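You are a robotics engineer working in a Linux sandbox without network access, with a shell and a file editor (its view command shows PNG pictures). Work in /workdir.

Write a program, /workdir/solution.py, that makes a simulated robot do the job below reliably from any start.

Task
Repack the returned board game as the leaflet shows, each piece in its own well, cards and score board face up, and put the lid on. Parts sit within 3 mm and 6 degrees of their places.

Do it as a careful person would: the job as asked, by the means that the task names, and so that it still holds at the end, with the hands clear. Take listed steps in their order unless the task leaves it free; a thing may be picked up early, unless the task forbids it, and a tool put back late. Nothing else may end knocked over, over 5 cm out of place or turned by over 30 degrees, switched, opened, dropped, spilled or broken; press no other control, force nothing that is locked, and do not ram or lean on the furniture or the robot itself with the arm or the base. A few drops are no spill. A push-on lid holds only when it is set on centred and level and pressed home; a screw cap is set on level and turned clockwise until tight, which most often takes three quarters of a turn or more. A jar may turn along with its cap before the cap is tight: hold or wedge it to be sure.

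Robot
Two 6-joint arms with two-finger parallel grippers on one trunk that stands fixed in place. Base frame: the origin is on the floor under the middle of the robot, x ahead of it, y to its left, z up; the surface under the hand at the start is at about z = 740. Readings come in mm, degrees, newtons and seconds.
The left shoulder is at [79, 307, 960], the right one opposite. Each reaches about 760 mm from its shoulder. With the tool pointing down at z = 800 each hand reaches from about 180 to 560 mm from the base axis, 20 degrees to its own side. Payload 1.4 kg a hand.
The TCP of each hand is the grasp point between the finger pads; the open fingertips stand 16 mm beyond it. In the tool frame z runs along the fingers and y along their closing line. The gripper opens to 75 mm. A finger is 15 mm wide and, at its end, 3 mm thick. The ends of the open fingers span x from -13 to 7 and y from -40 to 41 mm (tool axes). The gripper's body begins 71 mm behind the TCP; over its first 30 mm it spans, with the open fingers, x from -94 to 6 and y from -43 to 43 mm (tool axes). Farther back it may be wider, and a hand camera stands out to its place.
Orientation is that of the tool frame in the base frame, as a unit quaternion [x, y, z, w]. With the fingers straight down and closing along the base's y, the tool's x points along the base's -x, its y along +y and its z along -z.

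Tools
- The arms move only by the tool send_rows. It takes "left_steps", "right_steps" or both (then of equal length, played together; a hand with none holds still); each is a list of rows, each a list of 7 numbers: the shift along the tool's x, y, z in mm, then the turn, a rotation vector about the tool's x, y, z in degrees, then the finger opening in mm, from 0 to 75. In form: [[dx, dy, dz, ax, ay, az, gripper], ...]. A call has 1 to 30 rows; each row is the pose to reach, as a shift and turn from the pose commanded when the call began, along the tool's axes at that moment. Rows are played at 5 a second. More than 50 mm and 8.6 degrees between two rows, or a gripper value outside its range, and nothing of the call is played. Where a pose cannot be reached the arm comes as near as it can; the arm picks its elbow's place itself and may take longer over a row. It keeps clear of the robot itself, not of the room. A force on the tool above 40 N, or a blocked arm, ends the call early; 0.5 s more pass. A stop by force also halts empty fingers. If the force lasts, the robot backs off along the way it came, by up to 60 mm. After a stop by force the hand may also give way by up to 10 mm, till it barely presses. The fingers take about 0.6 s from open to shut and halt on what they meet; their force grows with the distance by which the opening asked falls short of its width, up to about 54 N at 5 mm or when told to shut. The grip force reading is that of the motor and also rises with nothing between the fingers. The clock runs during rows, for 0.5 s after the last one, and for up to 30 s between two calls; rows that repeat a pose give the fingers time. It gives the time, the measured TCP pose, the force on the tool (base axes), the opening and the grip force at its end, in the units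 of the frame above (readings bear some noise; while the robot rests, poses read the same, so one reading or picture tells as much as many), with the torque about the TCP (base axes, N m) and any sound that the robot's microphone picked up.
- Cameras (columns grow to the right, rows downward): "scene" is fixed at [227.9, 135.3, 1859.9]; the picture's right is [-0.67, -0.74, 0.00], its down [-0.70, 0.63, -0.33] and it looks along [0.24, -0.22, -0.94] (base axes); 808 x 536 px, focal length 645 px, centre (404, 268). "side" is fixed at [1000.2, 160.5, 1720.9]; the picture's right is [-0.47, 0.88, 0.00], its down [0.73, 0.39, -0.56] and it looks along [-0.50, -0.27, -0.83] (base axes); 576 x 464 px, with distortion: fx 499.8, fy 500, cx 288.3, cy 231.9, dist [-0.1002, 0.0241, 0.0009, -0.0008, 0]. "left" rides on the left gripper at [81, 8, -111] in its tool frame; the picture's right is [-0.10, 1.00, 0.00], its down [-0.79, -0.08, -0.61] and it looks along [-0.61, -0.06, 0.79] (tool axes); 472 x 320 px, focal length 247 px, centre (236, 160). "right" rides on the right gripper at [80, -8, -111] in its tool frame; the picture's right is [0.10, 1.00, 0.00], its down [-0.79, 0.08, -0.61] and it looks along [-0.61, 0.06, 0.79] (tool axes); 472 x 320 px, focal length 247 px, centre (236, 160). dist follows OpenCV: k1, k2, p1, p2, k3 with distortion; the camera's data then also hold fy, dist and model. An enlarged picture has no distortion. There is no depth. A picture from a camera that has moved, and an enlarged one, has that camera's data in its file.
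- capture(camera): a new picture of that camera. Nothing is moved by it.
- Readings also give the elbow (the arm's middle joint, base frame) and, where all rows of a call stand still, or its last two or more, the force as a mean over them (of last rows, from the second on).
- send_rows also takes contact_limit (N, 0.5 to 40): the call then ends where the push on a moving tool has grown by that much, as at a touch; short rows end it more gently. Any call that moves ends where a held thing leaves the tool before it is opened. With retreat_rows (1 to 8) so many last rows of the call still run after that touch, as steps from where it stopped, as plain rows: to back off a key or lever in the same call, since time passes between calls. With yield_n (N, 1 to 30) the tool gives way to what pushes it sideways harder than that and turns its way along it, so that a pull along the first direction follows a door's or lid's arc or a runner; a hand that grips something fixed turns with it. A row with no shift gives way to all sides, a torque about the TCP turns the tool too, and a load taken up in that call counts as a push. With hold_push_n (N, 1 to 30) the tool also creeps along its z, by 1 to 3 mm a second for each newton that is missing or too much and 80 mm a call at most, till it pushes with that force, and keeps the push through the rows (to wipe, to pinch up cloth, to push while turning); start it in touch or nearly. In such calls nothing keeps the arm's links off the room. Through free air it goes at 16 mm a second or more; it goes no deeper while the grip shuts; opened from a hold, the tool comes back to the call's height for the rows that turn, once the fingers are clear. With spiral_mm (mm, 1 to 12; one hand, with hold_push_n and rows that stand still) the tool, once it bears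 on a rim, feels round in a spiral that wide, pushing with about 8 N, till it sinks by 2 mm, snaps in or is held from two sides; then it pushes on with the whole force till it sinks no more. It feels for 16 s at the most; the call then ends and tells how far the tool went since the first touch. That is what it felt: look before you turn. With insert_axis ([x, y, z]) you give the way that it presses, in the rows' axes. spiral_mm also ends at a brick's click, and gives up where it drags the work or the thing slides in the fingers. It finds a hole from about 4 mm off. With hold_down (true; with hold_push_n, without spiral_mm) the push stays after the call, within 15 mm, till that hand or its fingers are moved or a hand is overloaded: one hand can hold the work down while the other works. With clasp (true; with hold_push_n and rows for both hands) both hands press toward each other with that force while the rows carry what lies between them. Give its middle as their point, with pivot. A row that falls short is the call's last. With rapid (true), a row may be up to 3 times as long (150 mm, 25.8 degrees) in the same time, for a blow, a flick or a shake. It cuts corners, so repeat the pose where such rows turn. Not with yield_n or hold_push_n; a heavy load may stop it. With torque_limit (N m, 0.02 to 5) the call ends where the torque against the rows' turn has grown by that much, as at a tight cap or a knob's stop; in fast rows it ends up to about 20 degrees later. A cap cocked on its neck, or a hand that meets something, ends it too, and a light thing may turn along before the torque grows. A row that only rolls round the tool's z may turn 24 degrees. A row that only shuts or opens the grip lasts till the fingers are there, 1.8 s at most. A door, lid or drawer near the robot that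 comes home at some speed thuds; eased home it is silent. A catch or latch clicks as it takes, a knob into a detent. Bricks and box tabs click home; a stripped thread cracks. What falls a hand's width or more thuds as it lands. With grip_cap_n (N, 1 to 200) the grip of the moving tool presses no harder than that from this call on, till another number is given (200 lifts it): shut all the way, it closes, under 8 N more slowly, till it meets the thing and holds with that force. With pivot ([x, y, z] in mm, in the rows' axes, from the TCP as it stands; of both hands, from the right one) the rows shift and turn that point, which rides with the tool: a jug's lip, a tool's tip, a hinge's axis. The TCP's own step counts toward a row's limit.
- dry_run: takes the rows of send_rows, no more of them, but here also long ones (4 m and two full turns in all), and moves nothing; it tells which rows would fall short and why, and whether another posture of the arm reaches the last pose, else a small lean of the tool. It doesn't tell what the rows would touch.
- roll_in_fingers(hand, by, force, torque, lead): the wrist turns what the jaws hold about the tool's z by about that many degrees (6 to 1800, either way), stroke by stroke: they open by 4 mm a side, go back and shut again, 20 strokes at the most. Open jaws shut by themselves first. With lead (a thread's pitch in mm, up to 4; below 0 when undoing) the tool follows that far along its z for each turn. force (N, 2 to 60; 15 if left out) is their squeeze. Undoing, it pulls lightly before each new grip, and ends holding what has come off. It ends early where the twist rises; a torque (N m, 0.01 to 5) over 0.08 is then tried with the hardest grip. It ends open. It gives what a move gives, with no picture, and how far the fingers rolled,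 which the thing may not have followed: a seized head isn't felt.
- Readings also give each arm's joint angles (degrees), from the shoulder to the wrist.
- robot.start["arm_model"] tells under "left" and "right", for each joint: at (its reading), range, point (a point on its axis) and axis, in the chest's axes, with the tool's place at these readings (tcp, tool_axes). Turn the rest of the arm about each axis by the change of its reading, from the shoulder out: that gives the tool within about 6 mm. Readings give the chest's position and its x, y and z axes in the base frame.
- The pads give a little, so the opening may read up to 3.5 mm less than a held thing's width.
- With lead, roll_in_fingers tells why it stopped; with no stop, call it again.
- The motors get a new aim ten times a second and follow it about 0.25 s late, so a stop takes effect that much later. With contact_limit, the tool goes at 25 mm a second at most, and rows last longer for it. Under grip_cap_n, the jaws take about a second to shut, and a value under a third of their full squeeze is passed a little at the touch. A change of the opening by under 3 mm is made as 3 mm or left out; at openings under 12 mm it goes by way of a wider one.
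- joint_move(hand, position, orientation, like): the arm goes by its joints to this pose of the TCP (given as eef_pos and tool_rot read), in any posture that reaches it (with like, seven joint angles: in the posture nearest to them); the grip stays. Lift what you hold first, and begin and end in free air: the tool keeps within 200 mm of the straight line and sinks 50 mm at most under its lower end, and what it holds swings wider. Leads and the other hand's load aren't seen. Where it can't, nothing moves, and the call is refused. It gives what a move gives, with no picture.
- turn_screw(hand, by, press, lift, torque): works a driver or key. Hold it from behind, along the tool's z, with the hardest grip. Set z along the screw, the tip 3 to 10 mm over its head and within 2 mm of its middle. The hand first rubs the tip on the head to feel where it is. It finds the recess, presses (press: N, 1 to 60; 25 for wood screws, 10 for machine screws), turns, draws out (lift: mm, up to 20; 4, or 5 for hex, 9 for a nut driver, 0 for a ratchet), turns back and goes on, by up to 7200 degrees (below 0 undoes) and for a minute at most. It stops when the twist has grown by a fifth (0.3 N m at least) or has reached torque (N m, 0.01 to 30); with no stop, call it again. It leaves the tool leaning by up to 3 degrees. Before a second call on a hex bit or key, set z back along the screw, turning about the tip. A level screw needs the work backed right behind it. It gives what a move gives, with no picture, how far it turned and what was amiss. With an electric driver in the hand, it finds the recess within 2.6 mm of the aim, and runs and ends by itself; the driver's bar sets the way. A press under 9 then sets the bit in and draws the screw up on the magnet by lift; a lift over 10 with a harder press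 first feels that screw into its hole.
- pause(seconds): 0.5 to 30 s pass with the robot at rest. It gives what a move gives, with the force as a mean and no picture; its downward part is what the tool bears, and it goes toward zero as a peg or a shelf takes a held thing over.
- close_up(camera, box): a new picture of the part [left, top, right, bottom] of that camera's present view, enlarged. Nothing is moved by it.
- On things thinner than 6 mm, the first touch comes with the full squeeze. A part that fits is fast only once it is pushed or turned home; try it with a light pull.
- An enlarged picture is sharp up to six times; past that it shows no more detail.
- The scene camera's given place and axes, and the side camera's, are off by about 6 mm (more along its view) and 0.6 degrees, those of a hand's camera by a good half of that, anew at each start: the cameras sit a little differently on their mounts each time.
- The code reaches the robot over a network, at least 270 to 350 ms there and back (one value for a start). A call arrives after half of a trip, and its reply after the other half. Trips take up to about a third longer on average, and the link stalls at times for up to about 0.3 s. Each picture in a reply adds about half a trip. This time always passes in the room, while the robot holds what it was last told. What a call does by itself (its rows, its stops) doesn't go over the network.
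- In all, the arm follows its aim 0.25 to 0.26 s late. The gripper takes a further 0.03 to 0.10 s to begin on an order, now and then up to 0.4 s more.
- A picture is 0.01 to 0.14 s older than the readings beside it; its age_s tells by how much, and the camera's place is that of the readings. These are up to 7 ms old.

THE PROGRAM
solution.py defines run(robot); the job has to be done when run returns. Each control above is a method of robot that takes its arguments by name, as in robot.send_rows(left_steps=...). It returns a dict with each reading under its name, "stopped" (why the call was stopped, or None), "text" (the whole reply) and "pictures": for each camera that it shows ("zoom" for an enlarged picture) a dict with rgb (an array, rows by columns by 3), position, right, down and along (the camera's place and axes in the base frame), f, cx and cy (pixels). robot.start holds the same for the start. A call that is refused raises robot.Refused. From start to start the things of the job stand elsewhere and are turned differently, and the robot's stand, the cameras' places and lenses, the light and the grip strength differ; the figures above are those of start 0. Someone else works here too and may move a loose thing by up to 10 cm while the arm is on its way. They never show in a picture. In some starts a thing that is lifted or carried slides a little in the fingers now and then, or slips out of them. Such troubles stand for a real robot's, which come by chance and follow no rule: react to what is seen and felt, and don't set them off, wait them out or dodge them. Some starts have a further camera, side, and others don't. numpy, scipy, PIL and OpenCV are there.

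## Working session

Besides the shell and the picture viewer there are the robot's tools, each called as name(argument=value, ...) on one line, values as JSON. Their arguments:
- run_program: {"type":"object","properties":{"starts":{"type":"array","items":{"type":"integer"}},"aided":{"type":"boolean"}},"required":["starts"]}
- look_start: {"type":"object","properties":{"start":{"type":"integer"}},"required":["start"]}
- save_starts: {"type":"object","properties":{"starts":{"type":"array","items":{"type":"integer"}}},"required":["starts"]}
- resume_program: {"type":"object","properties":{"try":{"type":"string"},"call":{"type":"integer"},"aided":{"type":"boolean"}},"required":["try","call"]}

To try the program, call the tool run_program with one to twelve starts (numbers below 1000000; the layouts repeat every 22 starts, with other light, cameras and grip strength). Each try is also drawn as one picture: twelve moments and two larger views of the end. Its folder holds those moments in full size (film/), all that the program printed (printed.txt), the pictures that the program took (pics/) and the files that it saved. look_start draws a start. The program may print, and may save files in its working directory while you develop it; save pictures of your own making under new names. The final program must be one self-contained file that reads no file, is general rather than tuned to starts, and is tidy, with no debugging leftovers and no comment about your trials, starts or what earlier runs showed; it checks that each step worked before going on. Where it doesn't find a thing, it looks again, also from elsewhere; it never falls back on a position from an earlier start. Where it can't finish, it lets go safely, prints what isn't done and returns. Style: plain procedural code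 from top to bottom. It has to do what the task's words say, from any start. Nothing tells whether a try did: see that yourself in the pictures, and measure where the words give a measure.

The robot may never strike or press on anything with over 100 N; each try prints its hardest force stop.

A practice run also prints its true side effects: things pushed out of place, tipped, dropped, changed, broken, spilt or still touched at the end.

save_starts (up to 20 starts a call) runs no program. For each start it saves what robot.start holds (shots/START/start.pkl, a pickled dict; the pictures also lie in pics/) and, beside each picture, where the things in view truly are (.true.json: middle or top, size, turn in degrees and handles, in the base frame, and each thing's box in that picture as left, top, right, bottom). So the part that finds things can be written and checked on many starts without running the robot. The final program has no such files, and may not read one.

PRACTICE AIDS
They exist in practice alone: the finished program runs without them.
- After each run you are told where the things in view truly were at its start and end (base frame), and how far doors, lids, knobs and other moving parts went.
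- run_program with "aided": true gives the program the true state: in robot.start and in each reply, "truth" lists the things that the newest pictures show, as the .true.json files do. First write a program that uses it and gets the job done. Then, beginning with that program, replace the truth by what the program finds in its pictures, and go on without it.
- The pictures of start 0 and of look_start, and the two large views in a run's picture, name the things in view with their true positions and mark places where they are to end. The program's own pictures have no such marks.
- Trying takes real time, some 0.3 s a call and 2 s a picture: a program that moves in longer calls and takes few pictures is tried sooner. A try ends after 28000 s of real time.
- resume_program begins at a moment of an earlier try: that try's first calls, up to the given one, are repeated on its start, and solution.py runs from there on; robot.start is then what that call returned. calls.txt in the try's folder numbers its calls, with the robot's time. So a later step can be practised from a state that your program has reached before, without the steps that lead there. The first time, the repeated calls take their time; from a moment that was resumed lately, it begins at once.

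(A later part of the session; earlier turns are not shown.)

```bash
cd /workdir; wc -l src/*.py; grep -n "^def " src/*.py | awk -F: '{print $1": "$2": "$3}' | sed 's/src\///' | cut -c1-110
```

```text
   105 src/p0_head.py
   114 src/p1_arm.py
   177 src/p2_things.py
   153 src/p3_belief.py
   352 src/p4_sight.py
   260 src/p5_motion.py
   348 src/p6_search.py
   173 src/p7_plan.py
   448 src/p8_pieces.py
   314 src/p9_box.py
    81 src/pz_run.py
  2525 total
p0_head.py: 36: def shift(x=0.0, y=0.0, z=0.0)
p0_head.py: 42: def turn(axis, angle)
p0_head.py: 53: def on_table(x, y, yaw=0.0)
p0_head.py: 57: def raised(pose, height)
p0_head.py: 61: def carry(pose, points)
p0_head.py: 66: def as_step(pose)
p0_head.py: 71: def as_pose(step)
p0_head.py: 77: def adjoint(pose)
p0_head.py: 83: def between(start, end, mm, degrees)
p0_head.py: 90: def yaw_of(pose)
p0_head.py: 94: def wrapped(angle)
p0_head.py: 98: def ramp(value, zero, one)
p0_head.py: 102: def around(count, span=2 * np.pi)
p1_arm.py: 21: def shoulder(hand)
p1_arm.py: 25: def joint_signs(hand)
p1_arm.py: 29: def link_poses(hand, joints)
p1_arm.py: 39: def tool_at(hand, joints)
p1_arm.py: 43: def joints_for(hand, tool)
p1_arm.py: 64: def spare_reach(joints)
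p1_arm.py: 70: def stand_gap(hand, tools)
p1_arm.py: 78: def weight_torques(hand, joints)
p1_arm.py: 90: def finger_piece(slices, side, opening)
p1_arm.py: 95: def hand_pieces(opening)
p1_arm.py: 101: def hand_points(opening)
p2_things.py: 11: def block(x, y, z, rounding=0.0)
p2_things.py: 21: def lathe(profile)
p2_things.py: 27: def new_thing(name, size, parts, **more)
p2_things.py: 44: def grips(height, widths, tilts=(-20, -10, 0, 10, 20, 32, 42, 49, 54.5, 58.5))
p2_things.py: 50: def lying_grips(height, width, tilts)
p2_things.py: 55: def new_cards(colour, x)
p2_things.py: 61: def new_tub()
p2_things.py: 69: def new_timer()
p2_things.py: 78: def pips(spots)
p2_things.py: 82: def new_die(name, x)
p2_things.py: 88: def new_pawn(colour, x)
p2_things.py: 97: def new_board()
p2_things.py: 104: def new_lid()
p2_things.py: 110: def box_walls(thickness)
p2_things.py: 120: def new_box()
p2_things.py: 131: def new_pieces()
p2_things.py: 138: def nearest_turn(thing, pose, like)
p2_things.py: 144: def extent(thing, pose)
p2_things.py: 150: def rectangle_edge(x, y, z, half_x, half_y)
p2_things.py: 160: def box_edges(pieces)
p3_belief.py: 10: def spread(mm, degrees)
p3_belief.py: 14: def flat_spread(mm, degrees)
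p3_belief.py: 19: def add_unknown(w, name, value, doubt)
p3_belief.py: 24: def picture_pose(picture)
p3_belief.py: 31: def read_pose(reply, hand)
p3_belief.py: 37: def new_world(robot)
p3_belief.py: 65: def note_joints(w, hand, joints)
p3_belief.py: 77: def joint_error(w, hand, joints)
p3_belief.py: 81: def tool_belief(w, hand)
p3_belief.py: 98: def belief(w, name, holder)
p3_belief.py: 108: def tool_pose(w, hand)
p3_belief.py: 112: def camera_belief(w, camera)
p3_belief.py: 116: def pose_of(w, thing)
p3_belief.py: 120: def loosen(w, thing, doubt)
p3_belief.py: 128: def forget(w, name, doubt=np.zeros(6))
p3_belief.py: 134: def suppose(w, thing, pose, doubt, holder=None)
p3_belief.py: 142: def learn(w, slope, prior, step, information)
p4_sight.py: 12: def chroma(rgb)
p4_sight.py: 17: def likeness(view, rgb, colour)
p4_sight.py: 38: def new_view(w, camera, picture)
p4_sight.py: 55: def take_view(w, camera)
p4_sight.py: 59: def project(view, points)
p4_sight.py: 64: def take_close_view(w, camera, points, margin)
p4_sight.py: 79: def view_of(w, camera, thing, margin=8.0)
p4_sight.py: 83: def sample(view, pixels)
p4_sight.py: 89: def hull(pixels)
p4_sight.py: 96: def outside(pixels, outline)
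p4_sight.py: 102: def hand_outlines(w, view)
p4_sight.py: 117: def in_sight(view, pixels, outlines, margin)
p4_sight.py: 124: def solids_of(w, things)
p4_sight.py: 130: def blocked(points, eye, solids)
p4_sight.py: 144: def match(w, view, thing, poses, reach, facing=False, from_above=False, ground="mat")
p4_sight.py: 218: def shows_top(view, pose, pixels_per_mm=2)
p4_sight.py: 224: def outline_points(view, thing, pose)
p4_sight.py: 255: def box_points(view, box, pose)
p4_sight.py: 271: def edge_offsets(view, thing, pixels, normals, kinds, reach)
p4_sight.py: 303: def fit(w, view, thing, start=None, reach=2.5, need=0.45, surprise=np.inf)
p5_motion.py: 6: def obstacles(w, but=())
p5_motion.py: 11: def gaps(points, solid)
p5_motion.py: 18: def clearance(poses, balls, solids)
p5_motion.py: 30: def footprint(thing, spacing=8.0)
p5_motion.py: 39: def held_by(w, hand)
p5_motion.py: 43: def carried_balls(w, hand)
p5_motion.py: 59: def true_joints(w, hand, tool)
p5_motion.py: 63: def strain(w, hand, tools, slack=0.0)
p5_motion.py: 73: def joints_to_command(w, hand, tool)
p5_motion.py: 81: def note_reply(w, reply)
p5_motion.py: 88: def play(w, paths, **options)
p5_motion.py: 110: def commanded_joints(w, hand)
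p5_motion.py: 115: def joint_way(hand, start, end, back=0.0)
p5_motion.py: 131: def swing(w, hand, joints, hold=2)
p5_motion.py: 148: def travel(w, hand, tool, hold=2)
p5_motion.py: 152: def slide(w, hand, tool, mm=15.0, hold=1)
p5_motion.py: 160: def lead(w, ways, hold=1, loaded=False)
p5_motion.py: 176: def correction(now, goal, degrees)
p5_motion.py: 183: def close_in(w, hand, rider, goal, mm, degrees, tries=3, pace=4.0)
p5_motion.py: 193: def set_fingers(w, hand, opening, hold=1, **options)
p5_motion.py: 198: def rise(w, hand, height=95.0)
p5_motion.py: 208: def park(w, hand)
p5_motion.py: 227: def take_over(w, hand)
p5_motion.py: 232: def viewpoints(w, hand, point, distances, leans=(0,), margin=35)
p5_motion.py: 250: def go_and_see(w, hand, point, distances, like=None)
p6_search.py: 9: def lying_ways(thing, rest, place, fineness, coarsest=15 * DEG)
p6_search.py: 19: def is_taken(w, place)
p6_search.py: 25: def best_match(w, view, thing, rest, near, reach)
p6_search.py: 34: def tipping(thing, pose, other)
p6_search.py: 39: def rest_of(thing, pose)
p6_search.py: 44: def is_on_mat(thing, pose)
p6_search.py: 49: def is_in_box(w, pose)
p6_search.py: 53: def best_start(w, view, thing, starts, doubt, reach)
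p6_search.py: 65: def settle_on(w, view, thing, matches)
p6_search.py: 77: def search(w, view, wanted)
p6_search.py: 102: def table_colours(w, points)
p6_search.py: 108: def find_leaflet(w)
p6_search.py: 130: def still_there(w, thing)
p6_search.py: 144: def survey(w)
p6_search.py: 176: def other_hand(hand)
p6_search.py: 180: def follow_box(w)
p6_search.py: 187: def perches(piece, seat)
p6_search.py: 198: def is_seated(w, camera, piece)
p6_search.py: 221: def is_in_well(w, piece)
p6_search.py: 227: def look_from_new_side(w, point, sides)
p6_search.py: 245: def is_explained(w, view, piece, pose)
p6_search.py: 254: def search_near(w, piece, place)
p6_search.py: 293: def calibrate(w)
p6_search.py: 335: def measure_fingers(w, hand)
p7_plan.py: 12: def approach(tools, distances, upright=False)
p7_plan.py: 20: def best_way(w, hand, ways, opening, limits, extra=0.0, slack=0.0)
p7_plan.py: 38: def box_limits(w, box, but)
p7_plan.py: 46: def opening_for(w, thing, pose, grip)
p7_plan.py: 50: def way_to_thing(w, hand, thing, pose, grip, like=None, slack=0.0)
p7_plan.py: 67: def way_to_rest(w, hand, piece, place, grip, leans=LEANS, slack=0.0)
p7_plan.py: 79: def way_to_seat(w, hand, piece, grip, box, slack=0.0)
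p7_plan.py: 102: def possible(options)
p7_plan.py: 107: def cheapest(*options)
p7_plan.py: 111: def grips_on(w, piece)
p7_plan.py: 122: def ways_in(w, piece, box)
p7_plan.py: 127: def direct_plan(w, piece, pose, entries)
p7_plan.py: 136: def free_spots(w, thing, keep_clear=())
p7_plan.py: 145: def resting_plans(w, piece, hand, grip, rest, taker, keep_clear=(), leans=LEANS)
p7_plan.py: 157: def staging_plan(w, piece, entries, keep_clear=())
p8_pieces.py: 5: def share_needed(thing)
p8_pieces.py: 10: def find_again(w, view, thing, reach)
p8_pieces.py: 29: def follow(w, view, thing)
p8_pieces.py: 38: def views_of(w, camera, thing, margin)
p8_pieces.py: 45: def see(w, camera, thing, margin=8.0)
p8_pieces.py: 53: def follow_held(w, view, piece, need, looseness=1)
p8_pieces.py: 61: def see_held(w, piece)
p8_pieces.py: 86: def read_pips(w, view, die)
p8_pieces.py: 99: def locate(w, hand, thing)
p8_pieces.py: 125: def ground_way(start, place, spin, timing)
p8_pieces.py: 132: def is_hit(thing, way, solids, margin)
p8_pieces.py: 138: def dragging_plan(w, thing, way, hold, slack)
p8_pieces.py: 164: def fingertips_on(point, yaw, tilt, roll=0)
p8_pieces.py: 170: def top_grips(thing, inset=None)
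p8_pieces.py: 179: def drag(w, thing, ways, *holds)
p8_pieces.py: 224: def drag_nearer(w, thing)
p8_pieces.py: 252: def pick_up(w, hand, piece, grip)
p8_pieces.py: 284: def grip_on(w, piece)
p8_pieces.py: 288: def despite_slides(w, step, piece, *details)
p8_pieces.py: 303: def release(w, piece, rest, doubt)
p8_pieces.py: 312: def put_down(w, piece, place, watch=True)
p8_pieces.py: 334: def lay_down(w, piece)
p8_pieces.py: 343: def insert(w, piece)
p8_pieces.py: 402: def set_aside(w, piece, entries, keep_clear=(), limit=np.inf)
p8_pieces.py: 412: def make_room(w, piece, keep_clear=())
p8_pieces.py: 424: def pack(w, piece)
p8_pieces.py: 437: def inspect(w, pieces)
p9_box.py: 8: def work_yaw(w)
p9_box.py: 15: def box_is_placed(w)
p9_box.py: 21: def box_ways(w)
p9_box.py: 38: def place_box(w)
p9_box.py: 61: def clasp_tip(hand)
p9_box.py: 66: def clasp_grip(w, hand, tilt, gap)
p9_box.py: 73: def clasp_plan(w, lid)
p9_box.py: 90: def shove_lid(w, spin)
p9_box.py: 107: def bring_lid(w)
p9_box.py: 129: def pair_pose(w)
p9_box.py: 140: def move_lid(w, goals, pace)
p9_box.py: 153: def see_lid(w)
p9_box.py: 174: def clasp_lid(w, tilts)
p9_box.py: 196: def unclasp_lid(w)
p9_box.py: 207: def cocked(w, aside, depth, rises)
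p9_box.py: 216: def hook_lid_on(w, gap)
p9_box.py: 237: def lid_height(w)
p9_box.py: 243: def lift_lid_on(w, tilts)
p9_box.py: 263: def press_lid(w)
p9_box.py: 289: def check_board(w)
p9_box.py: 303: def close_box(w)
pz_run.py: 5: def free_hands(w)
pz_run.py: 21: def next_thing(w)
pz_run.py: 28: def next_step(w)
pz_run.py: 47: def finish(w)
pz_run.py: 59: def run(robot)
```

```bash
cd /workdir; cat src/p8_pieces.py
```

```text
# ---------------------------------------------------------------- keeping things in sight

def share_needed(thing):
    """How much of a thing's outline has to fit; one that rests on the rim of its well lies partly in the dark."""
    return 0.4 if thing.perched else 0.55


def find_again(w, view, thing, reach):
    """Matches and fits a thing that lies within reach of where it was; tells whether it is there."""
    pose, cov = pose_of(w, thing), w.cov.copy()
    on_mat = is_on_mat(thing, pose)
    matches = match(w, view, thing, [pose], reach, facing=True, ground="any")[:1]
    if on_mat:
        matches.append(best_match(w, view, thing, rest_of(thing, pose), pose, reach))

    def fit_from(start, need=np.inf):
        moved = as_step(inv(pose) @ start)
        w.cov = cov.copy()
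        loosen(w, thing, (flat_spread if on_mat else spread)(max(2, norm(moved[:3]) - 8), max(3, norm(moved[3:]) / DEG - 8)))
        return fit(w, view, thing, start, 6 if thing.size.max() > 100 else 3.5, need)

    starts = [nearest_turn(thing, start, pose) for score, start in matches if score > 0.2] + [pose]
    dbg("  again", thing.name, [round(m[0], 2) for m in matches], [round(float(fit_from(s)), 2) for s in starts])  #DBG
    return fit_from(max(starts, key=fit_from), share_needed(thing)) >= share_needed(thing)


def follow(w, view, thing):
    """Fits a thing that should lie where it was, but may have been pushed."""
    need = share_needed(thing)
    if fit(w, view, thing, need=need, surprise=3.5 if thing is w.box else 5) >= need:
        return True
    loosen(w, thing, flat_spread(4, 2) if is_on_mat(thing, pose_of(w, thing)) else spread(3, 4))
    return fit(w, view, thing, reach=5, need=need) >= need or find_again(w, view, thing, 30)


def views_of(w, camera, thing, margin):
    """A camera's view of a thing; for the lid, which shows little but a dark side to a low hand, then the scene's."""
    yield view_of(w, camera, thing, margin)
    if thing is w.lid and camera in HANDS:
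        yield view_of(w, "scene", thing, 24)


def see(w, camera, thing, margin=8.0):
    if not any(follow(w, view, thing) for view in views_of(w, camera, thing, margin)):
        thing.found = False
        raise Trouble("the %s is not where it was" % thing.name)
    if thing is w.box:
        follow_box(w)


def follow_held(w, view, piece, need, looseness=1):
    """Fits a piece that should sit in the fingers as it did, and gives the share that fits."""
    if w.arms[piece.holder].width < piece.width / 2:
        raise Trouble("the %s has slipped out of the fingers" % piece.name)
    loosen(w, piece, spread((0.2, 0.1, 0.4), (max(0.2, piece.swivel / 12), 0.8, 0.2)) * looseness)
    return fit(w, view, piece, need=need, surprise=4)


def see_held(w, piece):
    """Looks, well above all else, how a piece sits in the fingers, and raises Slid if that has changed much."""
    hand, held, at = piece.holder, w.value[piece.name], w.index[piece.name]
    view = view_of(w, hand, piece, 14)
    share, support = follow_held(w, view, piece, np.inf), piece.support
    cov, values, pads = w.cov.copy(), dict(w.value), tool_pose(w, hand) @ shift(*PAD)
    slides = [pads @ shift(0, 0, mm) @ turn(Y, degrees * DEG) @ turn(X, aside * DEG) @ shift(*-PAD) @ held
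              for aside in (0, -12, 12) if abs(aside) < 2 * piece.swivel
              for degrees in (0, -12, 12, -26, 26) for mm in (0, 4, -4, 8, 12)]
    near = share >= (0.6 if piece.die else 0.72)
    best_start(w, view, piece, slides[:1 if near else None], spread((3, 0.3, 3), (piece.swivel, 10, 0.7)), 2.5)
    better = fit(w, view, piece)
    moved = as_step(inv(held) @ w.value[piece.name])
    beyond_doubt = moved @ inv(cov[at, at] + w.cov[at, at]) @ moved > 3.5 ** 2
    slid = as_step(shift(*-PAD) @ w.value[piece.name] @ inv(held) @ shift(*PAD))
    dbg("  slide?", round(share, 2), round(better, 2), support, piece.support, slid / spread(1, 1), np.sqrt(moved @ inv(cov[at, at] + w.cov[at, at]) @ moved).round(1))  #DBG
    if better < 0.55 or piece.support < support * (0.97 if beyond_doubt and near else 1.18):
        w.cov, w.value = cov, values
        if fit(w, view, piece, need=0.35, surprise=4) < 0.35:
            raise Trouble("the %s is not seen in the fingers" % piece.name)
    elif np.abs(slid / spread(2, 4)).max() > 1:
        dbg("SLID", slid / spread(1, 1))  #DBG
        raise Slid("the %s has slid in the fingers" % piece.name)


def read_pips(w, view, die):
    """Notes which face a die shows and tells whether that was plain; the pips tell well how the die lies."""
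    pose = inv(camera_belief(w, view.camera)[0]) @ pose_of(w, die)
    rgb = sample(view, project(view, carry(pose, np.vstack([PIP_SPOTS, BETWEEN_PIPS])))[None])[0] + 1
    paleness = rgb.min(1) / rgb.max(1)
    paleness = paleness[:9] - np.median(paleness[9:])
    shown = paleness > 0.55 * paleness.max()
    plain = shows_top(view, pose) and paleness.max() > 0.2 and shown.sum() <= 6 and (shown == shown[::-1]).all()
    if plain:
        die.lines = pips(PIP_SPOTS[shown])
    return plain


def locate(w, hand, thing):
    """Makes sure that nothing has been moved, and finds a thing exactly from the hand above it."""
    w.overview = take_view(w, "scene")
    gone = [other for other in w.things if other.found and not other.packed and not still_there(w, other)]
    if thing.die:
        thing.lines = []
    view = not gone and next((view for view in views_of(w, hand, thing, 24) if find_again(w, view, thing, 22)), None)
    if not view:
        for other in gone or [thing]:
            other.found = False
        thing.doubted = not gone and thing.size.max() < 100
        raise Trouble("the %s is not where it was" % (gone or [thing])[0].name)
    if thing.die:
        read_pips(w, view, thing)


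# ---------------------------------------------------------------- dragging things over the mat

# In which parts of its way a thing is shifted along x, shifted along y, and turned.
TIMINGS = [((0, 1), (0, 1), (0, 1)), ((0, 0.6), (0.4, 1), (0, 1)), ((0, 0.5), (0, 0.5), (0.5, 1)),
           ((0.5, 1), (0.5, 1), (0, 0.5)), ((0, 0.7), (0, 0.7), (0.3, 1)), ((0, 1), (0, 1), (0.5, 0.95)),
           ((0, 0.35), (0.3, 1), (0.3, 0.7))]
# How far below a thing's top the fingertips aim, to hold it by friction.
PUSH = 14.0


def ground_way(start, place, spin, timing):
    shares = ramp(np.linspace(0, 1, 50)[:, None], *np.transpose(timing))
    way = turn(Z, spin * shares[:, 2]) @ shift(*-start[:3, 3]) @ start
    way[:, :3, 3] = start[:3, 3] + np.r_[place - start[:2, 3], 0] * shares
    return way


def is_hit(thing, way, solids, margin):
    """Whether a thing that is dragged along a way comes nearer to a solid than the margin, and than it is."""
    balls = footprint(thing)
    return any(gap.min() < min(margin, gap[0] - 1) for gap in (clearance(way, balls, [solid]) for solid in solids))


def dragging_plan(w, thing, way, hold, slack):
    """The hand and the grip that take a thing farthest along a way, and how many of its poses they reach."""
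    grips, opening, push = hold
    grips, move = np.array(grips), (inv(way[0]) @ way[-1])[:3, 3]
    heading = move @ grips[:, :3, :3] / (norm(move) + 1)
    # A fingertip that bears down while it runs ahead of the wrist digs in.
    ahead = heading @ (50, 0, 182) + np.abs(heading[:, 1]) * opening / 2
    awkward = 2 * (1 + grips[:, 2, 2]) + 3 * ramp(ahead, 10, 50) * bool(push)
    awkward += np.random.default_rng(thing.failures).uniform(0, min(thing.failures, 4), len(grips))
    options, least = [], len(way) / (8 if thing is w.box else 1.5)
    for hand in HANDS:
        for grip, extra, cost in zip(grips, awkward, strain(w, hand, way @ grips[:, None], slack)):
            reached = int(np.argmin(np.r_[np.isfinite(cost), False]))
            options += [(cost[:end].max() + extra + 8 * (1 - end / len(way)), hand, grip, end)
                        for end in {reached, reached * 4 // 5, reached // 2} if end > least]
    held = [thing] + [piece for piece in w.pieces if piece.packed and thing is w.box]
    others, balls = obstacles(w, held), hand_points(opening)
    for _, hand, grip, end in possible(options)[:150]:
        tools = way[:end] @ grip
        ways = approach(tools[[0, -1]], REACH_IN)
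        if (np.isfinite(strain(w, hand, ways, slack)).all() and clearance(ways[0], balls, solids_of(w, held)).min() > -0.5
                and clearance(np.concatenate([tools, *ways]), balls, others).min() > 6 - 1.5 * slack):
            return hand, grip, end
    return None


def fingertips_on(point, yaw, tilt, roll=0):
    """The tool's pose with the lowest edge of its fingertips on a point."""
    axes = turn(Z, yaw) @ turn(Y, -tilt * DEG) @ DOWN @ turn(Z, roll * DEG)
    return shift(*point) @ axes @ shift(-FINGER_FRONT, FINGER[0, 2] * np.sign(roll), -FINGER[0, 0])


def top_grips(thing, inset=None):
    """Tool poses in a thing's frame with the fingertips on its top: at its middle, or by an inset within its near edges."""
    poses = []
    for yaw in around(24):
        place = np.sign(np.round([np.cos(yaw), np.sin(yaw)], 3)) * (inset - thing.size[:2] / 2) if inset else (0, 0)
        poses += [fingertips_on((*place, thing.size[2] / 2), yaw, tilt) for tilt in (10, 22, 34)]
    return poses


def drag(w, thing, ways, *holds):
    """Slides a thing along the first of some ways that a hand can follow, and tells whether there was one.

    Each hold gives grips, an opening and a push in mm. With a push the fingers bear on the thing, else they pinch it.
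    """
    for slack, hold, way in product((0, SLACK), holds, ways):
        plan = dragging_plan(w, thing, way, hold, slack)
        if plan:
            break
    else:
        return False
    (hand, grip, end), (_, opening, push) = plan, hold
    dbg("DRAG", thing.name, hand, end, way[0][:2, 3], way[end - 1][:2, 3], round(yaw_of(way[end - 1]) / DEG), grip[:3, 3], round(yaw_of(grip) / DEG), np.degrees(np.arccos(-grip[2, 2])).round())  #DBG
    take_over(w, hand)
    w.arms[hand].opening = opening
    travel(w, hand, approach(way[0] @ grip, REACH_IN)[-1])
    locate(w, hand, thing)
    for distance in (22, 3 * bool(push)):
        start = nearest_turn(thing, pose_of(w, thing), way[0])
        close_in(w, hand, shift(*PAD), approach(start @ grip, [distance])[0] @ shift(*PAD), 1.8, 2, pace=8)
        if distance > 3:
            see(w, hand, thing)
    thing.found = False
    tools = [tool_pose(w, hand)]
    if push:
        tools += between(tools[-1], raised(start @ grip, -push), 4, 3)
    else:
        set_fingers(w, hand, 0, 3, grip_cap_n=45 if thing is w.box else GRIP_FORCE)
    for pose in way[end - 1:2:-4][::-1]:
        tools += between(tools[-1], raised(pose @ grip, -push), 9, 4)
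    lead(w, {hand: tools[1:]}, 3)
    if not push:
        close_in(w, hand, inv(grip), way[end - 1], (5, 5, 50), (90, 90, 2), 2)
        set_fingers(w, hand, opening, 2)
    slide(w, hand, approach(tool_pose(w, hand), REACH_IN)[-1], 10)
    park(w, hand)
    suppose(w, thing, way[end - 1], flat_spread(15, 8))
    thing.found = find_again(w, view_of(w, "scene", thing, 50), thing, 45)
    dbg("DRAGGED", thing.found, pose_of(w, thing)[:2, 3], round(yaw_of(pose_of(w, thing)) / DEG))  #DBG
    if not thing.found:
        survey(w)
    follow_box(w)
    return True


def drag_nearer(w, thing):
    """Slides a thing that lies far out towards the robot, held anyhow, and tells whether it could."""
    start = pose_of(w, thing)
    away = min((start[:2, 3] - shoulder(hand)[:2] for hand in HANDS), key=norm)
    if norm(away) < 540 or not is_on_mat(thing, start):
        return False
    ways = [ground_way(start, start[:2, 3] - turn(Z, aside * DEG)[:2, :2] @ away * length / norm(away), 0, TIMINGS[0])
            for length in (90, 50) for aside in (0, -25, 25, -50, 50)]
    ways = [way for way in ways if not is_hit(thing, way, obstacles(w, [thing])[1:], 20)]
    level, yaws = inv(start) @ shift(*start[:3, 3]), range(-90, 91, 10)
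    pinches = [level @ pose @ shift(z=-back) for back in (0, 4)
               for pose, _ in grips(5, [(yaw, 0) for yaw in yaws], (32, 42, 49, 54.5, 58.5))]
    holds = [(pinches, min(norm(thing.size[:2]) + OPEN_TO_GRIP, 75), 0)]
    if thing.size.max() > 100:
        holds.append((top_grips(thing, 20), 14, PUSH))
    # Rolled so that its camera is out of the way, the hand lies flatter and reaches farther than it can grip.
    top = 0, 0, extent(thing, start)[1][2] - start[2, 3]
    holds.append(([level @ fingertips_on(top, yaw * DEG, tilt, roll)
                   for yaw, tilt, roll in product(yaws, (50, 56, 62), (-60, 60))], 0, 9))
    return drag(w, thing, ways, *holds)


# ---------------------------------------------------------------- handling the pieces

GRIP_FORCE = 25
CARRY_HEIGHT = BOX_TOP + 14


def pick_up(w, hand, piece, grip):
    take_over(w, hand)
    w.arms[hand].opening = opening_for(w, piece, pose_of(w, piece), grip)
    tool = way_to_thing(w, hand, piece, pose_of(w, piece), grip)[1] @ grip[0]
    travel(w, hand, approach(tool, REACH_IN)[-1])
    locate(w, hand, piece)
    cost, pose = way_to_thing(w, hand, piece, pose_of(w, piece), grip, true_joints(w, hand, tool), SLACK)
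    if not np.isfinite(cost):
        raise Trouble("the %s cannot be gripped as planned" % piece.name)
    seize = inv(pose_of(w, piece)) @ pose @ grip[0]
    above = extent(piece, pose)[1][2] + 4 - carry(pose @ grip[0], [(0, 0, 16)])[0, 2]
    for distance, mm in ((min(above / 0.88, 40), 2.0), (0, 1.5), (0, 1.2)):
        goal = approach(pose_of(w, piece) @ seize, [distance])[0]
        close_in(w, hand, shift(*PAD), goal @ shift(*PAD), mm, 1.5, pace=8 if distance else 4)
        if mm > 1.2:
            see(w, hand, piece)
    # The shutting fingers push the piece to their middle and turn it square with their pads.
    off = as_step(shift(*-PAD) @ inv(tool_pose(w, hand)) @ pose_of(w, piece) @ seize @ shift(*PAD))
    dbg("  grip error", off / spread(1, 1))  #DBG
    held = shift(*PAD) @ as_pose(off * (1, 0, 1, 0, 1, 0)) @ shift(*-PAD) @ inv(seize)
    piece.perched = False
    set_fingers(w, hand, 0, 3, grip_cap_n=GRIP_FORCE)
    dbg("  width", w.arms[hand].width, grip[1])  #DBG
    if abs(w.arms[hand].width - grip[1] + 1) > 4.5:
        piece.found = False
        raise Trouble("the fingers missed the %s" % piece.name)
    suppose(w, piece, tool_pose(w, hand) @ held, spread((1, 0.35, 1), (1, 2, 0.7)), hand)
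    piece.width = grip[1]
    slide(w, hand, approach(tool_pose(w, hand), [22], is_in_box(w, pose))[0], 6, 0)
    rise(w, hand, CARRY_HEIGHT)


def grip_on(w, piece):
    return inv(w.value[piece.name]), piece.width


def despite_slides(w, step, piece, *details):
    """Does a step with a piece that is held, and begins it anew when the piece slides in the fingers."""
    for _ in range(5):
        try:
            see_held(w, piece)
            return step(w, piece, *details)
        except Slid:
            rise(w, piece.holder, CARRY_HEIGHT)
            if piece.name == "tub" and is_in_box(w, raised(pose_of(w, piece), -CARRY_HEIGHT)):
                # Its pale body, which tells how it leans, stands out only against the mat.
                swing(w, piece.holder, WAITING)
                loosen(w, piece, spread((2, 0, 2), (0, 8, 0)))
    raise Trouble("the %s keeps sliding in the fingers" % piece.name)


def release(w, piece, rest, doubt):
    """Opens the fingers a little, and draws the hand back from a piece that should come to rest at a pose."""
    hand = piece.holder
    set_fingers(w, hand, piece.width + OPEN_TO_RELEASE, 2)
    suppose(w, piece, rest, doubt)
    tool = tool_pose(w, hand)
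    lead(w, {hand: between(tool, approach(tool, [38])[0], 6, 2)})


def put_down(w, piece, place, watch=True):
    """Sets a piece that is held down on the mat."""
    hand = piece.holder
    cost, place, tool = way_to_rest(w, hand, piece, place, grip_on(w, piece), LEANS_AT_NEED, SLACK)
    if not np.isfinite(cost):
        raise Trouble("the %s cannot be put down as planned" % piece.name)
    travel(w, hand, approach(tool, [CARRY_HEIGHT])[0])
    if watch:
        see_held(w, piece)
    close_in(w, hand, shift(*PAD), approach(tool, [8])[0] @ shift(*PAD), 1.5, 1.5, pace=8)
    drop = extent(piece, pose_of(w, piece))[0][2] - TABLE + 2.5
    for _ in range(3):
        start = tool_pose(w, hand)
        lead(w, {hand: between(start, raised(start, -drop), 2, 2)})
        dbg("  touch", drop, (start - tool_pose(w, hand))[2, 3], w.arms[hand].force)  #DBG
        if (start - tool_pose(w, hand))[2, 3] < drop - 1.5:
            break
        drop = 3.5
    release(w, piece, shift(*(pose_of(w, piece) - place)[:2, 3]) @ place, flat_spread(2, 3))
    see(w, hand, piece, 24)


def lay_down(w, piece):
    """Puts a piece that is held back on the mat, however it may sit in the fingers."""
    hand, grip = piece.holder, grip_on(w, piece)
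    plans = possible(plan for rest in piece.rests for plan in resting_plans(w, piece, hand, grip, rest, hand, (), LEANS_AT_NEED))
    if not plans:
        raise Trouble("there is no place to put the %s down" % piece.name)
    put_down(w, piece, plans[0][1], False)


def insert(w, piece):
    """Lowers a piece that is held into its well, watching both, and lets it go there."""
    hand = piece.holder
    cost, free = way_to_seat(w, hand, piece, grip_on(w, piece), pose_of(w, w.box), SLACK)
    if not np.isfinite(cost):
        raise Trouble("the %s is not held so that it can go into its well" % piece.name)
    low, high = extent(piece, free)
    depth = piece.rim - low[2]
    turns = np.array([2, 2, np.degrees(1 / (high - low)[:2].max())]).clip(0.4, 2)

    def steer(height, aside=(0, 0), mm=0.0, tries=1, pace=1.5):
        goal = pose_of(w, w.box) @ shift(*aside, depth + height) @ free
        close_in(w, hand, w.value[piece.name], goal, mm, turns, tries, pace)

    def look(touched=False):
        """Where the piece is against the mouth of its well; it counts as higher if one end of it is."""
        view = view_of(w, hand, piece, 22)
        if follow_held(w, view, piece, 0.35) < 0.35 and not (touched and follow_held(w, view, piece, 0.5, 4) >= 0.5):
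            dbg("SLID? lost")  #DBG
            raise Slid("the %s has slid in the fingers" % piece.name)
        if touched:
            loosen(w, w.box, flat_spread(0.7, 0.25))
        if fit(w, view, w.box, need=0.6, surprise=3.5) < 0.6:
            see(w, hand, w.box)
        if piece.size.max() > 100:
            # The ends of a long piece lie out of the hand camera's view.
            view = view_of(w, "scene", w.box, 15)
            fit(w, view, w.box, need=0.5, surprise=5)
            loosen(w, piece, spread((2, 0, 0), 0))
            fit(w, view, piece, reach=5, need=0.5, surprise=5)
        dbg("  look", as_step(inv(free) @ inv(pose_of(w, w.box)) @ pose_of(w, piece))[3:] / DEG, (inv(pose_of(w, w.box)) @ pose_of(w, piece) - free)[:3, 3] - (0, 0, depth), w.arms[hand].force)  #DBG
        off = inv(pose_of(w, w.box)) @ pose_of(w, piece) - free
        return off[:3, 3] + (0, 0, max(0, (block(*piece.size) @ off[2, :3]).max() - 1.3) - depth)

    travel(w, hand, raised(pose_of(w, w.box) @ free, CARRY_HEIGHT - low[2]) @ inv(w.value[piece.name]))
    see_held(w, piece)
    see(w, hand, w.box)
    steer(9, mm=2.0, tries=2, pace=8)
    see(w, hand, w.box)
    toward = (inv(pose_of(w, w.box)) @ tool_pose(w, hand))[:2, 0]
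    for aside in np.array([0, 0, 1.0, -1.0, 0, 2.0, -2.0])[:, None] * toward:
        for _ in range(3):
            steer(2.5, aside, (0.7, 0.7, 1.2), 3, 3)
            if np.abs(look()[:2] - aside).max() < 0.9:
                break
        for height in (-1, -5):
            steer(max(height, -depth - 1), aside)
        if look(True)[2] < max(-2.8, 0.6 - depth):
            break
    else:
        raise Trouble("the %s does not go into its well" % piece.name)
    for _ in range(2):
        steer(-depth - 1, aside, (3, 3, 1.7), 1, 2)
    release(w, piece, pose_of(w, piece), spread(2, 4))
    see(w, hand, w.box)
    if not is_seated(w, hand, piece):
        raise Trouble("the %s has not settled in its well" % piece.name)


def set_aside(w, piece, entries, keep_clear=(), limit=np.inf):
    """Moves a piece to a better place on the mat, if one is found at a cost under the limit."""
    cost, hand, grip, place = staging_plan(w, piece, entries, keep_clear)
    dbg("STAGE", piece.name, round(cost, 1), hand, None if place is None else place[:3, 3])  #DBG
    if cost < limit:
        pick_up(w, hand, piece, grip)
        despite_slides(w, put_down, piece, place)
    return cost < limit


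def make_room(w, piece, keep_clear=()):
    """Moves the nearest neighbour away from a piece that cannot be gripped."""
    place = pose_of(w, piece)[:3, 3]
    others = possible((gaps(place, solids_of(w, [other])[0]), other) for other in w.pieces
                      if other is not piece and not other.packed)
    for distance, other in others:
        if distance < 190 and set_aside(w, other, [], list(keep_clear) + [(shift(*place), np.full(3, 190.0))]):
            return
    piece.found, piece.doubted = False, piece.size.max() < 100
    raise Trouble("no hand can grip the %s" % piece.name)


def pack(w, piece):
    """Takes a piece one step towards its well."""
    entries = ways_in(w, piece, pose_of(w, w.box))
    cost, hand, grip = direct_plan(w, piece, pose_of(w, piece), entries)
    dbg("PACK", piece.name, round(cost, 1), hand, grip and np.degrees(np.arccos(-(piece.seat @ grip[0])[2, 2])).round())  #DBG
    if cost > 3 and set_aside(w, piece, entries, limit=cost - 1):
        return
    if not np.isfinite(cost):
        return drag_nearer(w, piece) or make_room(w, piece)
    pick_up(w, hand, piece, grip)
    despite_slides(w, insert, piece)


def inspect(w, pieces):
    """Looks once more whether pieces lie in their wells, before they are covered."""
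    sides = []
    for _ in range(3):
        hand = look_from_new_side(w, np.mean([pose_of(w, piece)[:3, 3] for piece in pieces], 0) + (0, 0, 18), sides)
        see(w, hand or "scene", w.box)
        pieces = [piece for piece in pieces if not is_seated(w, hand or "scene", piece)]
        if not pieces:
            return
        if any(piece.found for piece in pieces):
            break
    raise Trouble("the %s is no longer in its well" % pieces[0].name)
```

```bash
cd /workdir; cat src/p5_motion.py | sed -n 75,260p
```

```text
    joints = true_joints(w, hand, tool)
    if not np.isfinite(joints).all():
        raise Trouble("a pose is out of the %s hand's reach" % hand)
    return joints - joint_error(w, hand, joints)


def note_reply(w, reply):
    for hand, arm in w.arms.items():
        joints = joints_for(hand, read_pose(reply, hand))
        note_joints(w, hand, joints if np.isfinite(joints).all() else arm.joints)
        arm.width, arm.force = reply[hand + "_gripper_width"], np.array(reply[hand + "_wrist_force"])


def play(w, paths, **options):
    """Leads one hand, or both together, through lists of joint angles."""
    if not all(((JOINT_LOW < path) & (path < JOINT_HIGH)).all() for path in map(np.array, paths.values())):
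        raise Trouble("a way leads out of reach")
    for first in range(0, len(next(iter(paths.values()))), 30):
        ways = {hand: [tool_at(hand, joints) for joints in path[first:first + 30]] for hand, path in paths.items()}
        rows = {hand + "_steps": [(as_step(inv(w.arms[hand].command) @ pose) / spread(1, 1)).tolist() + [w.arms[hand].opening]
                                  for pose in way] for hand, way in ways.items()}
        try:
            reply = w.robot.send_rows(**rows, **options)
        except w.robot.Refused as refusal:
            raise Trouble("a move was refused: %s" % refusal)
        note_reply(w, reply)
        reason = reply["stopped"] or next((key for key in reply if "out of reach" in key), None)
        # A call that ends early leaves both hands commanded to where they are.
        for hand in HANDS if reason else ways:
            w.arms[hand].command, w.arms[hand].parked = read_pose(reply, hand) if reason else ways[hand][-1], False
        dbg_play(w, paths, reply)  #DBG
        if reason:
            raise Trouble("a move ended early: %s" % reason)


def commanded_joints(w, hand):
    joints = joints_for(hand, w.arms[hand].command)
    return joints if np.isfinite(joints).all() else w.arms[hand].joints


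def joint_way(hand, start, end, back=0.0):
    """Joint angles from start to end that ease in and out, with the shoulder drawn back on the way."""
    bow = np.array([0, -back, 0, 0, 0, 0])
    count = 1
    while True:
        share = np.linspace(0, 1, count + 1)[:, None]
        share = 0.5 * share + 0.25 * (1 - np.cos(np.pi * share))
        way = start + (end - start) * share + bow * np.sin(np.pi * share)
        poses = np.array([tool_at(hand, joints) for joints in way])
        steps = np.array([as_step(step) for step in inv(poses[:-1]) @ poses[1:]])
        excess = max(norm(steps[:, :3], axis=1).max() / 45, norm(steps[:, 3:], axis=1).max() / (8.2 * DEG))
        if excess <= 1:
            return list(way[1:]), poses[1:]
        count = max(count + 1, int(count * excess))


def swing(w, hand, joints, hold=2):
    """Goes to joint angles through free air."""
    balls, solids = carried_balls(w, hand), obstacles(w)
    ways = []
    for back in np.array([0, 4, 8, 14, 22, 32]) * DEG:
        way, poses = joint_way(hand, commanded_joints(w, hand), joints, back)
        poses = np.array([w.arms[hand].command] + list(poses))
        spare = min(gap.min() - min(30, gap[0] - 3, gap[-1] - 3)
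                    for gap in (clearance(poses, balls, solids), stand_gap(hand, poses)))
        ways.append((spare - 20 * back, way))
        if spare >= 0:
            break
    else:
        way = max(ways, key=lambda pair: pair[0])[1]
    play(w, {hand: way + way[-1:] * hold})


def travel(w, hand, tool, hold=2):
    swing(w, hand, joints_to_command(w, hand, tool), hold)


def slide(w, hand, tool, mm=15.0, hold=1):
    """Goes in a straight line to a pose."""
    start = commanded_joints(w, hand)
    start = w.value[hand + " base"] @ shift(*-shoulder(hand)) @ tool_at(hand, start + joint_error(w, hand, start))
    way = [joints_to_command(w, hand, pose) for pose in between(start, tool, mm, 5)]
    play(w, {hand: way + way[-1:] * hold})


def lead(w, ways, hold=1, loaded=False):
    """Takes hands from where they truly are through poses, asking each joint for as much more as friction holds back.

    Loaded hands also keep the push that they have.
    """
    paths = {}
    for hand, way in ways.items():
        arm = w.arms[hand]
        moves = true_joints(w, hand, np.array(way)) - true_joints(w, hand, tool_pose(w, hand))
        going = np.clip((moves - np.vstack([np.zeros((4, 6)), moves])[:len(way)]) / (0.06 * DEG), -1, 1)
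        extra = going * FRICTION + (1 - np.abs(going)) * arm.extra * loaded
        path = list((commanded_joints(w, hand) - arm.extra if loaded else arm.joints + DROOP) + moves + extra)
        paths[hand], arm.extra = path + path[-1:] * hold, np.nan_to_num(extra[-1])
    play(w, paths)


def correction(now, goal, degrees):
    """The move that takes one pose to another, less the turns about the base axes that are too small to make."""
    spin = Rotation.from_matrix(goal[:3, :3] @ now[:3, :3].T).as_rotvec()
    spin *= np.abs(spin) > np.asarray(degrees) * DEG
    return as_pose(np.r_[goal[:3, 3], spin]) @ shift(*-now[:3, 3])


def close_in(w, hand, rider, goal, mm, degrees, tries=3, pace=4.0):
    """Steers a frame that rides on the tool to a goal, till the readings put it within mm on each axis."""
    for _ in range(tries):
        tool = tool_pose(w, hand)
        move = correction(tool @ rider, goal, degrees)
        if (np.abs((goal - tool @ rider)[:3, 3]) < mm).all() and np.allclose(move[:3, :3], np.eye(3)):
            return
        lead(w, {hand: between(tool, move @ tool, pace, 2)})


def set_fingers(w, hand, opening, hold=1, **options):
    w.arms[hand].opening = float(np.clip(opening, 0, 75))
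    play(w, {hand: [commanded_joints(w, hand)] * (1 + hold)}, **options)


def rise(w, hand, height=95.0):
    """Lifts the hand until all that it carries is that high above the table, or as far as it reaches."""
    tool, balls = tool_pose(w, hand), carried_balls(w, hand)
    lack = TABLE + height - (carry(tool, balls[:, :3])[:, 2] - balls[:, 3]).min()
    for lift in np.arange(lack, 0, -10):
        for target in (raised(tool, lift), shift(-0.3 * lift, 0, lift) @ tool):
            if np.isfinite(strain(w, hand, target, SLACK)):
                return slide(w, hand, target, 22, 0)


def park(w, hand):
    """Swings an arm out of the way and out of the scene camera's view; what it holds stays over the mat."""
    arm, pose = w.arms[hand], tool_at(hand, PARKED)
    if arm.parked:
        return
    if w.overview:
        rise(w, hand)
        if held_by(w, hand):
            return swing(w, hand, WAITING)
        swing(w, hand, PARKED, 0)
    try:
        note_reply(w, w.robot.joint_move(hand=hand, position=pose[:3, 3].tolist(),
                                         orientation=Rotation.from_matrix(pose[:3, :3]).as_quat().tolist()))
        arm.command = pose
    except w.robot.Refused:
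        swing(w, hand, PARKED)
    arm.parked = True


def take_over(w, hand):
    park(w, other_hand(hand))
    rise(w, hand)


def viewpoints(w, hand, point, distances, leans=(0,), margin=35):
    """Tool poses from which the hand's camera sees a point, with their costs."""
    mount, away = w.value[hand], point - shoulder(hand)
    bearings = np.arctan2(away[1], away[0]) + np.arange(-90, 91, 15) * DEG
    tilts = np.array([-25, -12, 0, 12, 25, 38])
    axes = (turn(Z, bearings)[:, None, None] @ turn(Y, -tilts * DEG)[:, None] @ turn(X, np.array(leans) * DEG)
            @ DOWN).reshape(-1, 4, 4)
    tools = np.concatenate([shift(*point) @ axes @ shift(*-carry(mount, [(0, -0.17 * d, d)])[0]) for d in distances])
    cost = strain(w, hand, tools) + (1 + (tools @ mount)[:, 2, 2]) * 2
    tools, cost = tools[np.isfinite(cost)], cost[np.isfinite(cost)]
    if len(tools):
        solids = obstacles(w)
        free = clearance(tools, carried_balls(w, hand)[::3], solids) > margin
        free &= ~blocked((tools @ mount)[:, :3, 3], point, [s for s in solids if gaps(point, s) > 1])
        tools, cost = tools[free], cost[free]
    return tools, cost


def go_and_see(w, hand, point, distances, like=None):
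    """Takes the hand's camera to where it sees a point, if possible in a posture like a given one."""
    tools, cost = viewpoints(w, hand, point, distances)
    if not len(tools):
        return False
    like = w.arms[hand].joints if like is None else true_joints(w, hand, like)
    rise(w, hand, 60)
    travel(w, hand, tools[np.argmin(cost + norm(true_joints(w, hand, tools) - like, axis=1))], 3)
    return True
```

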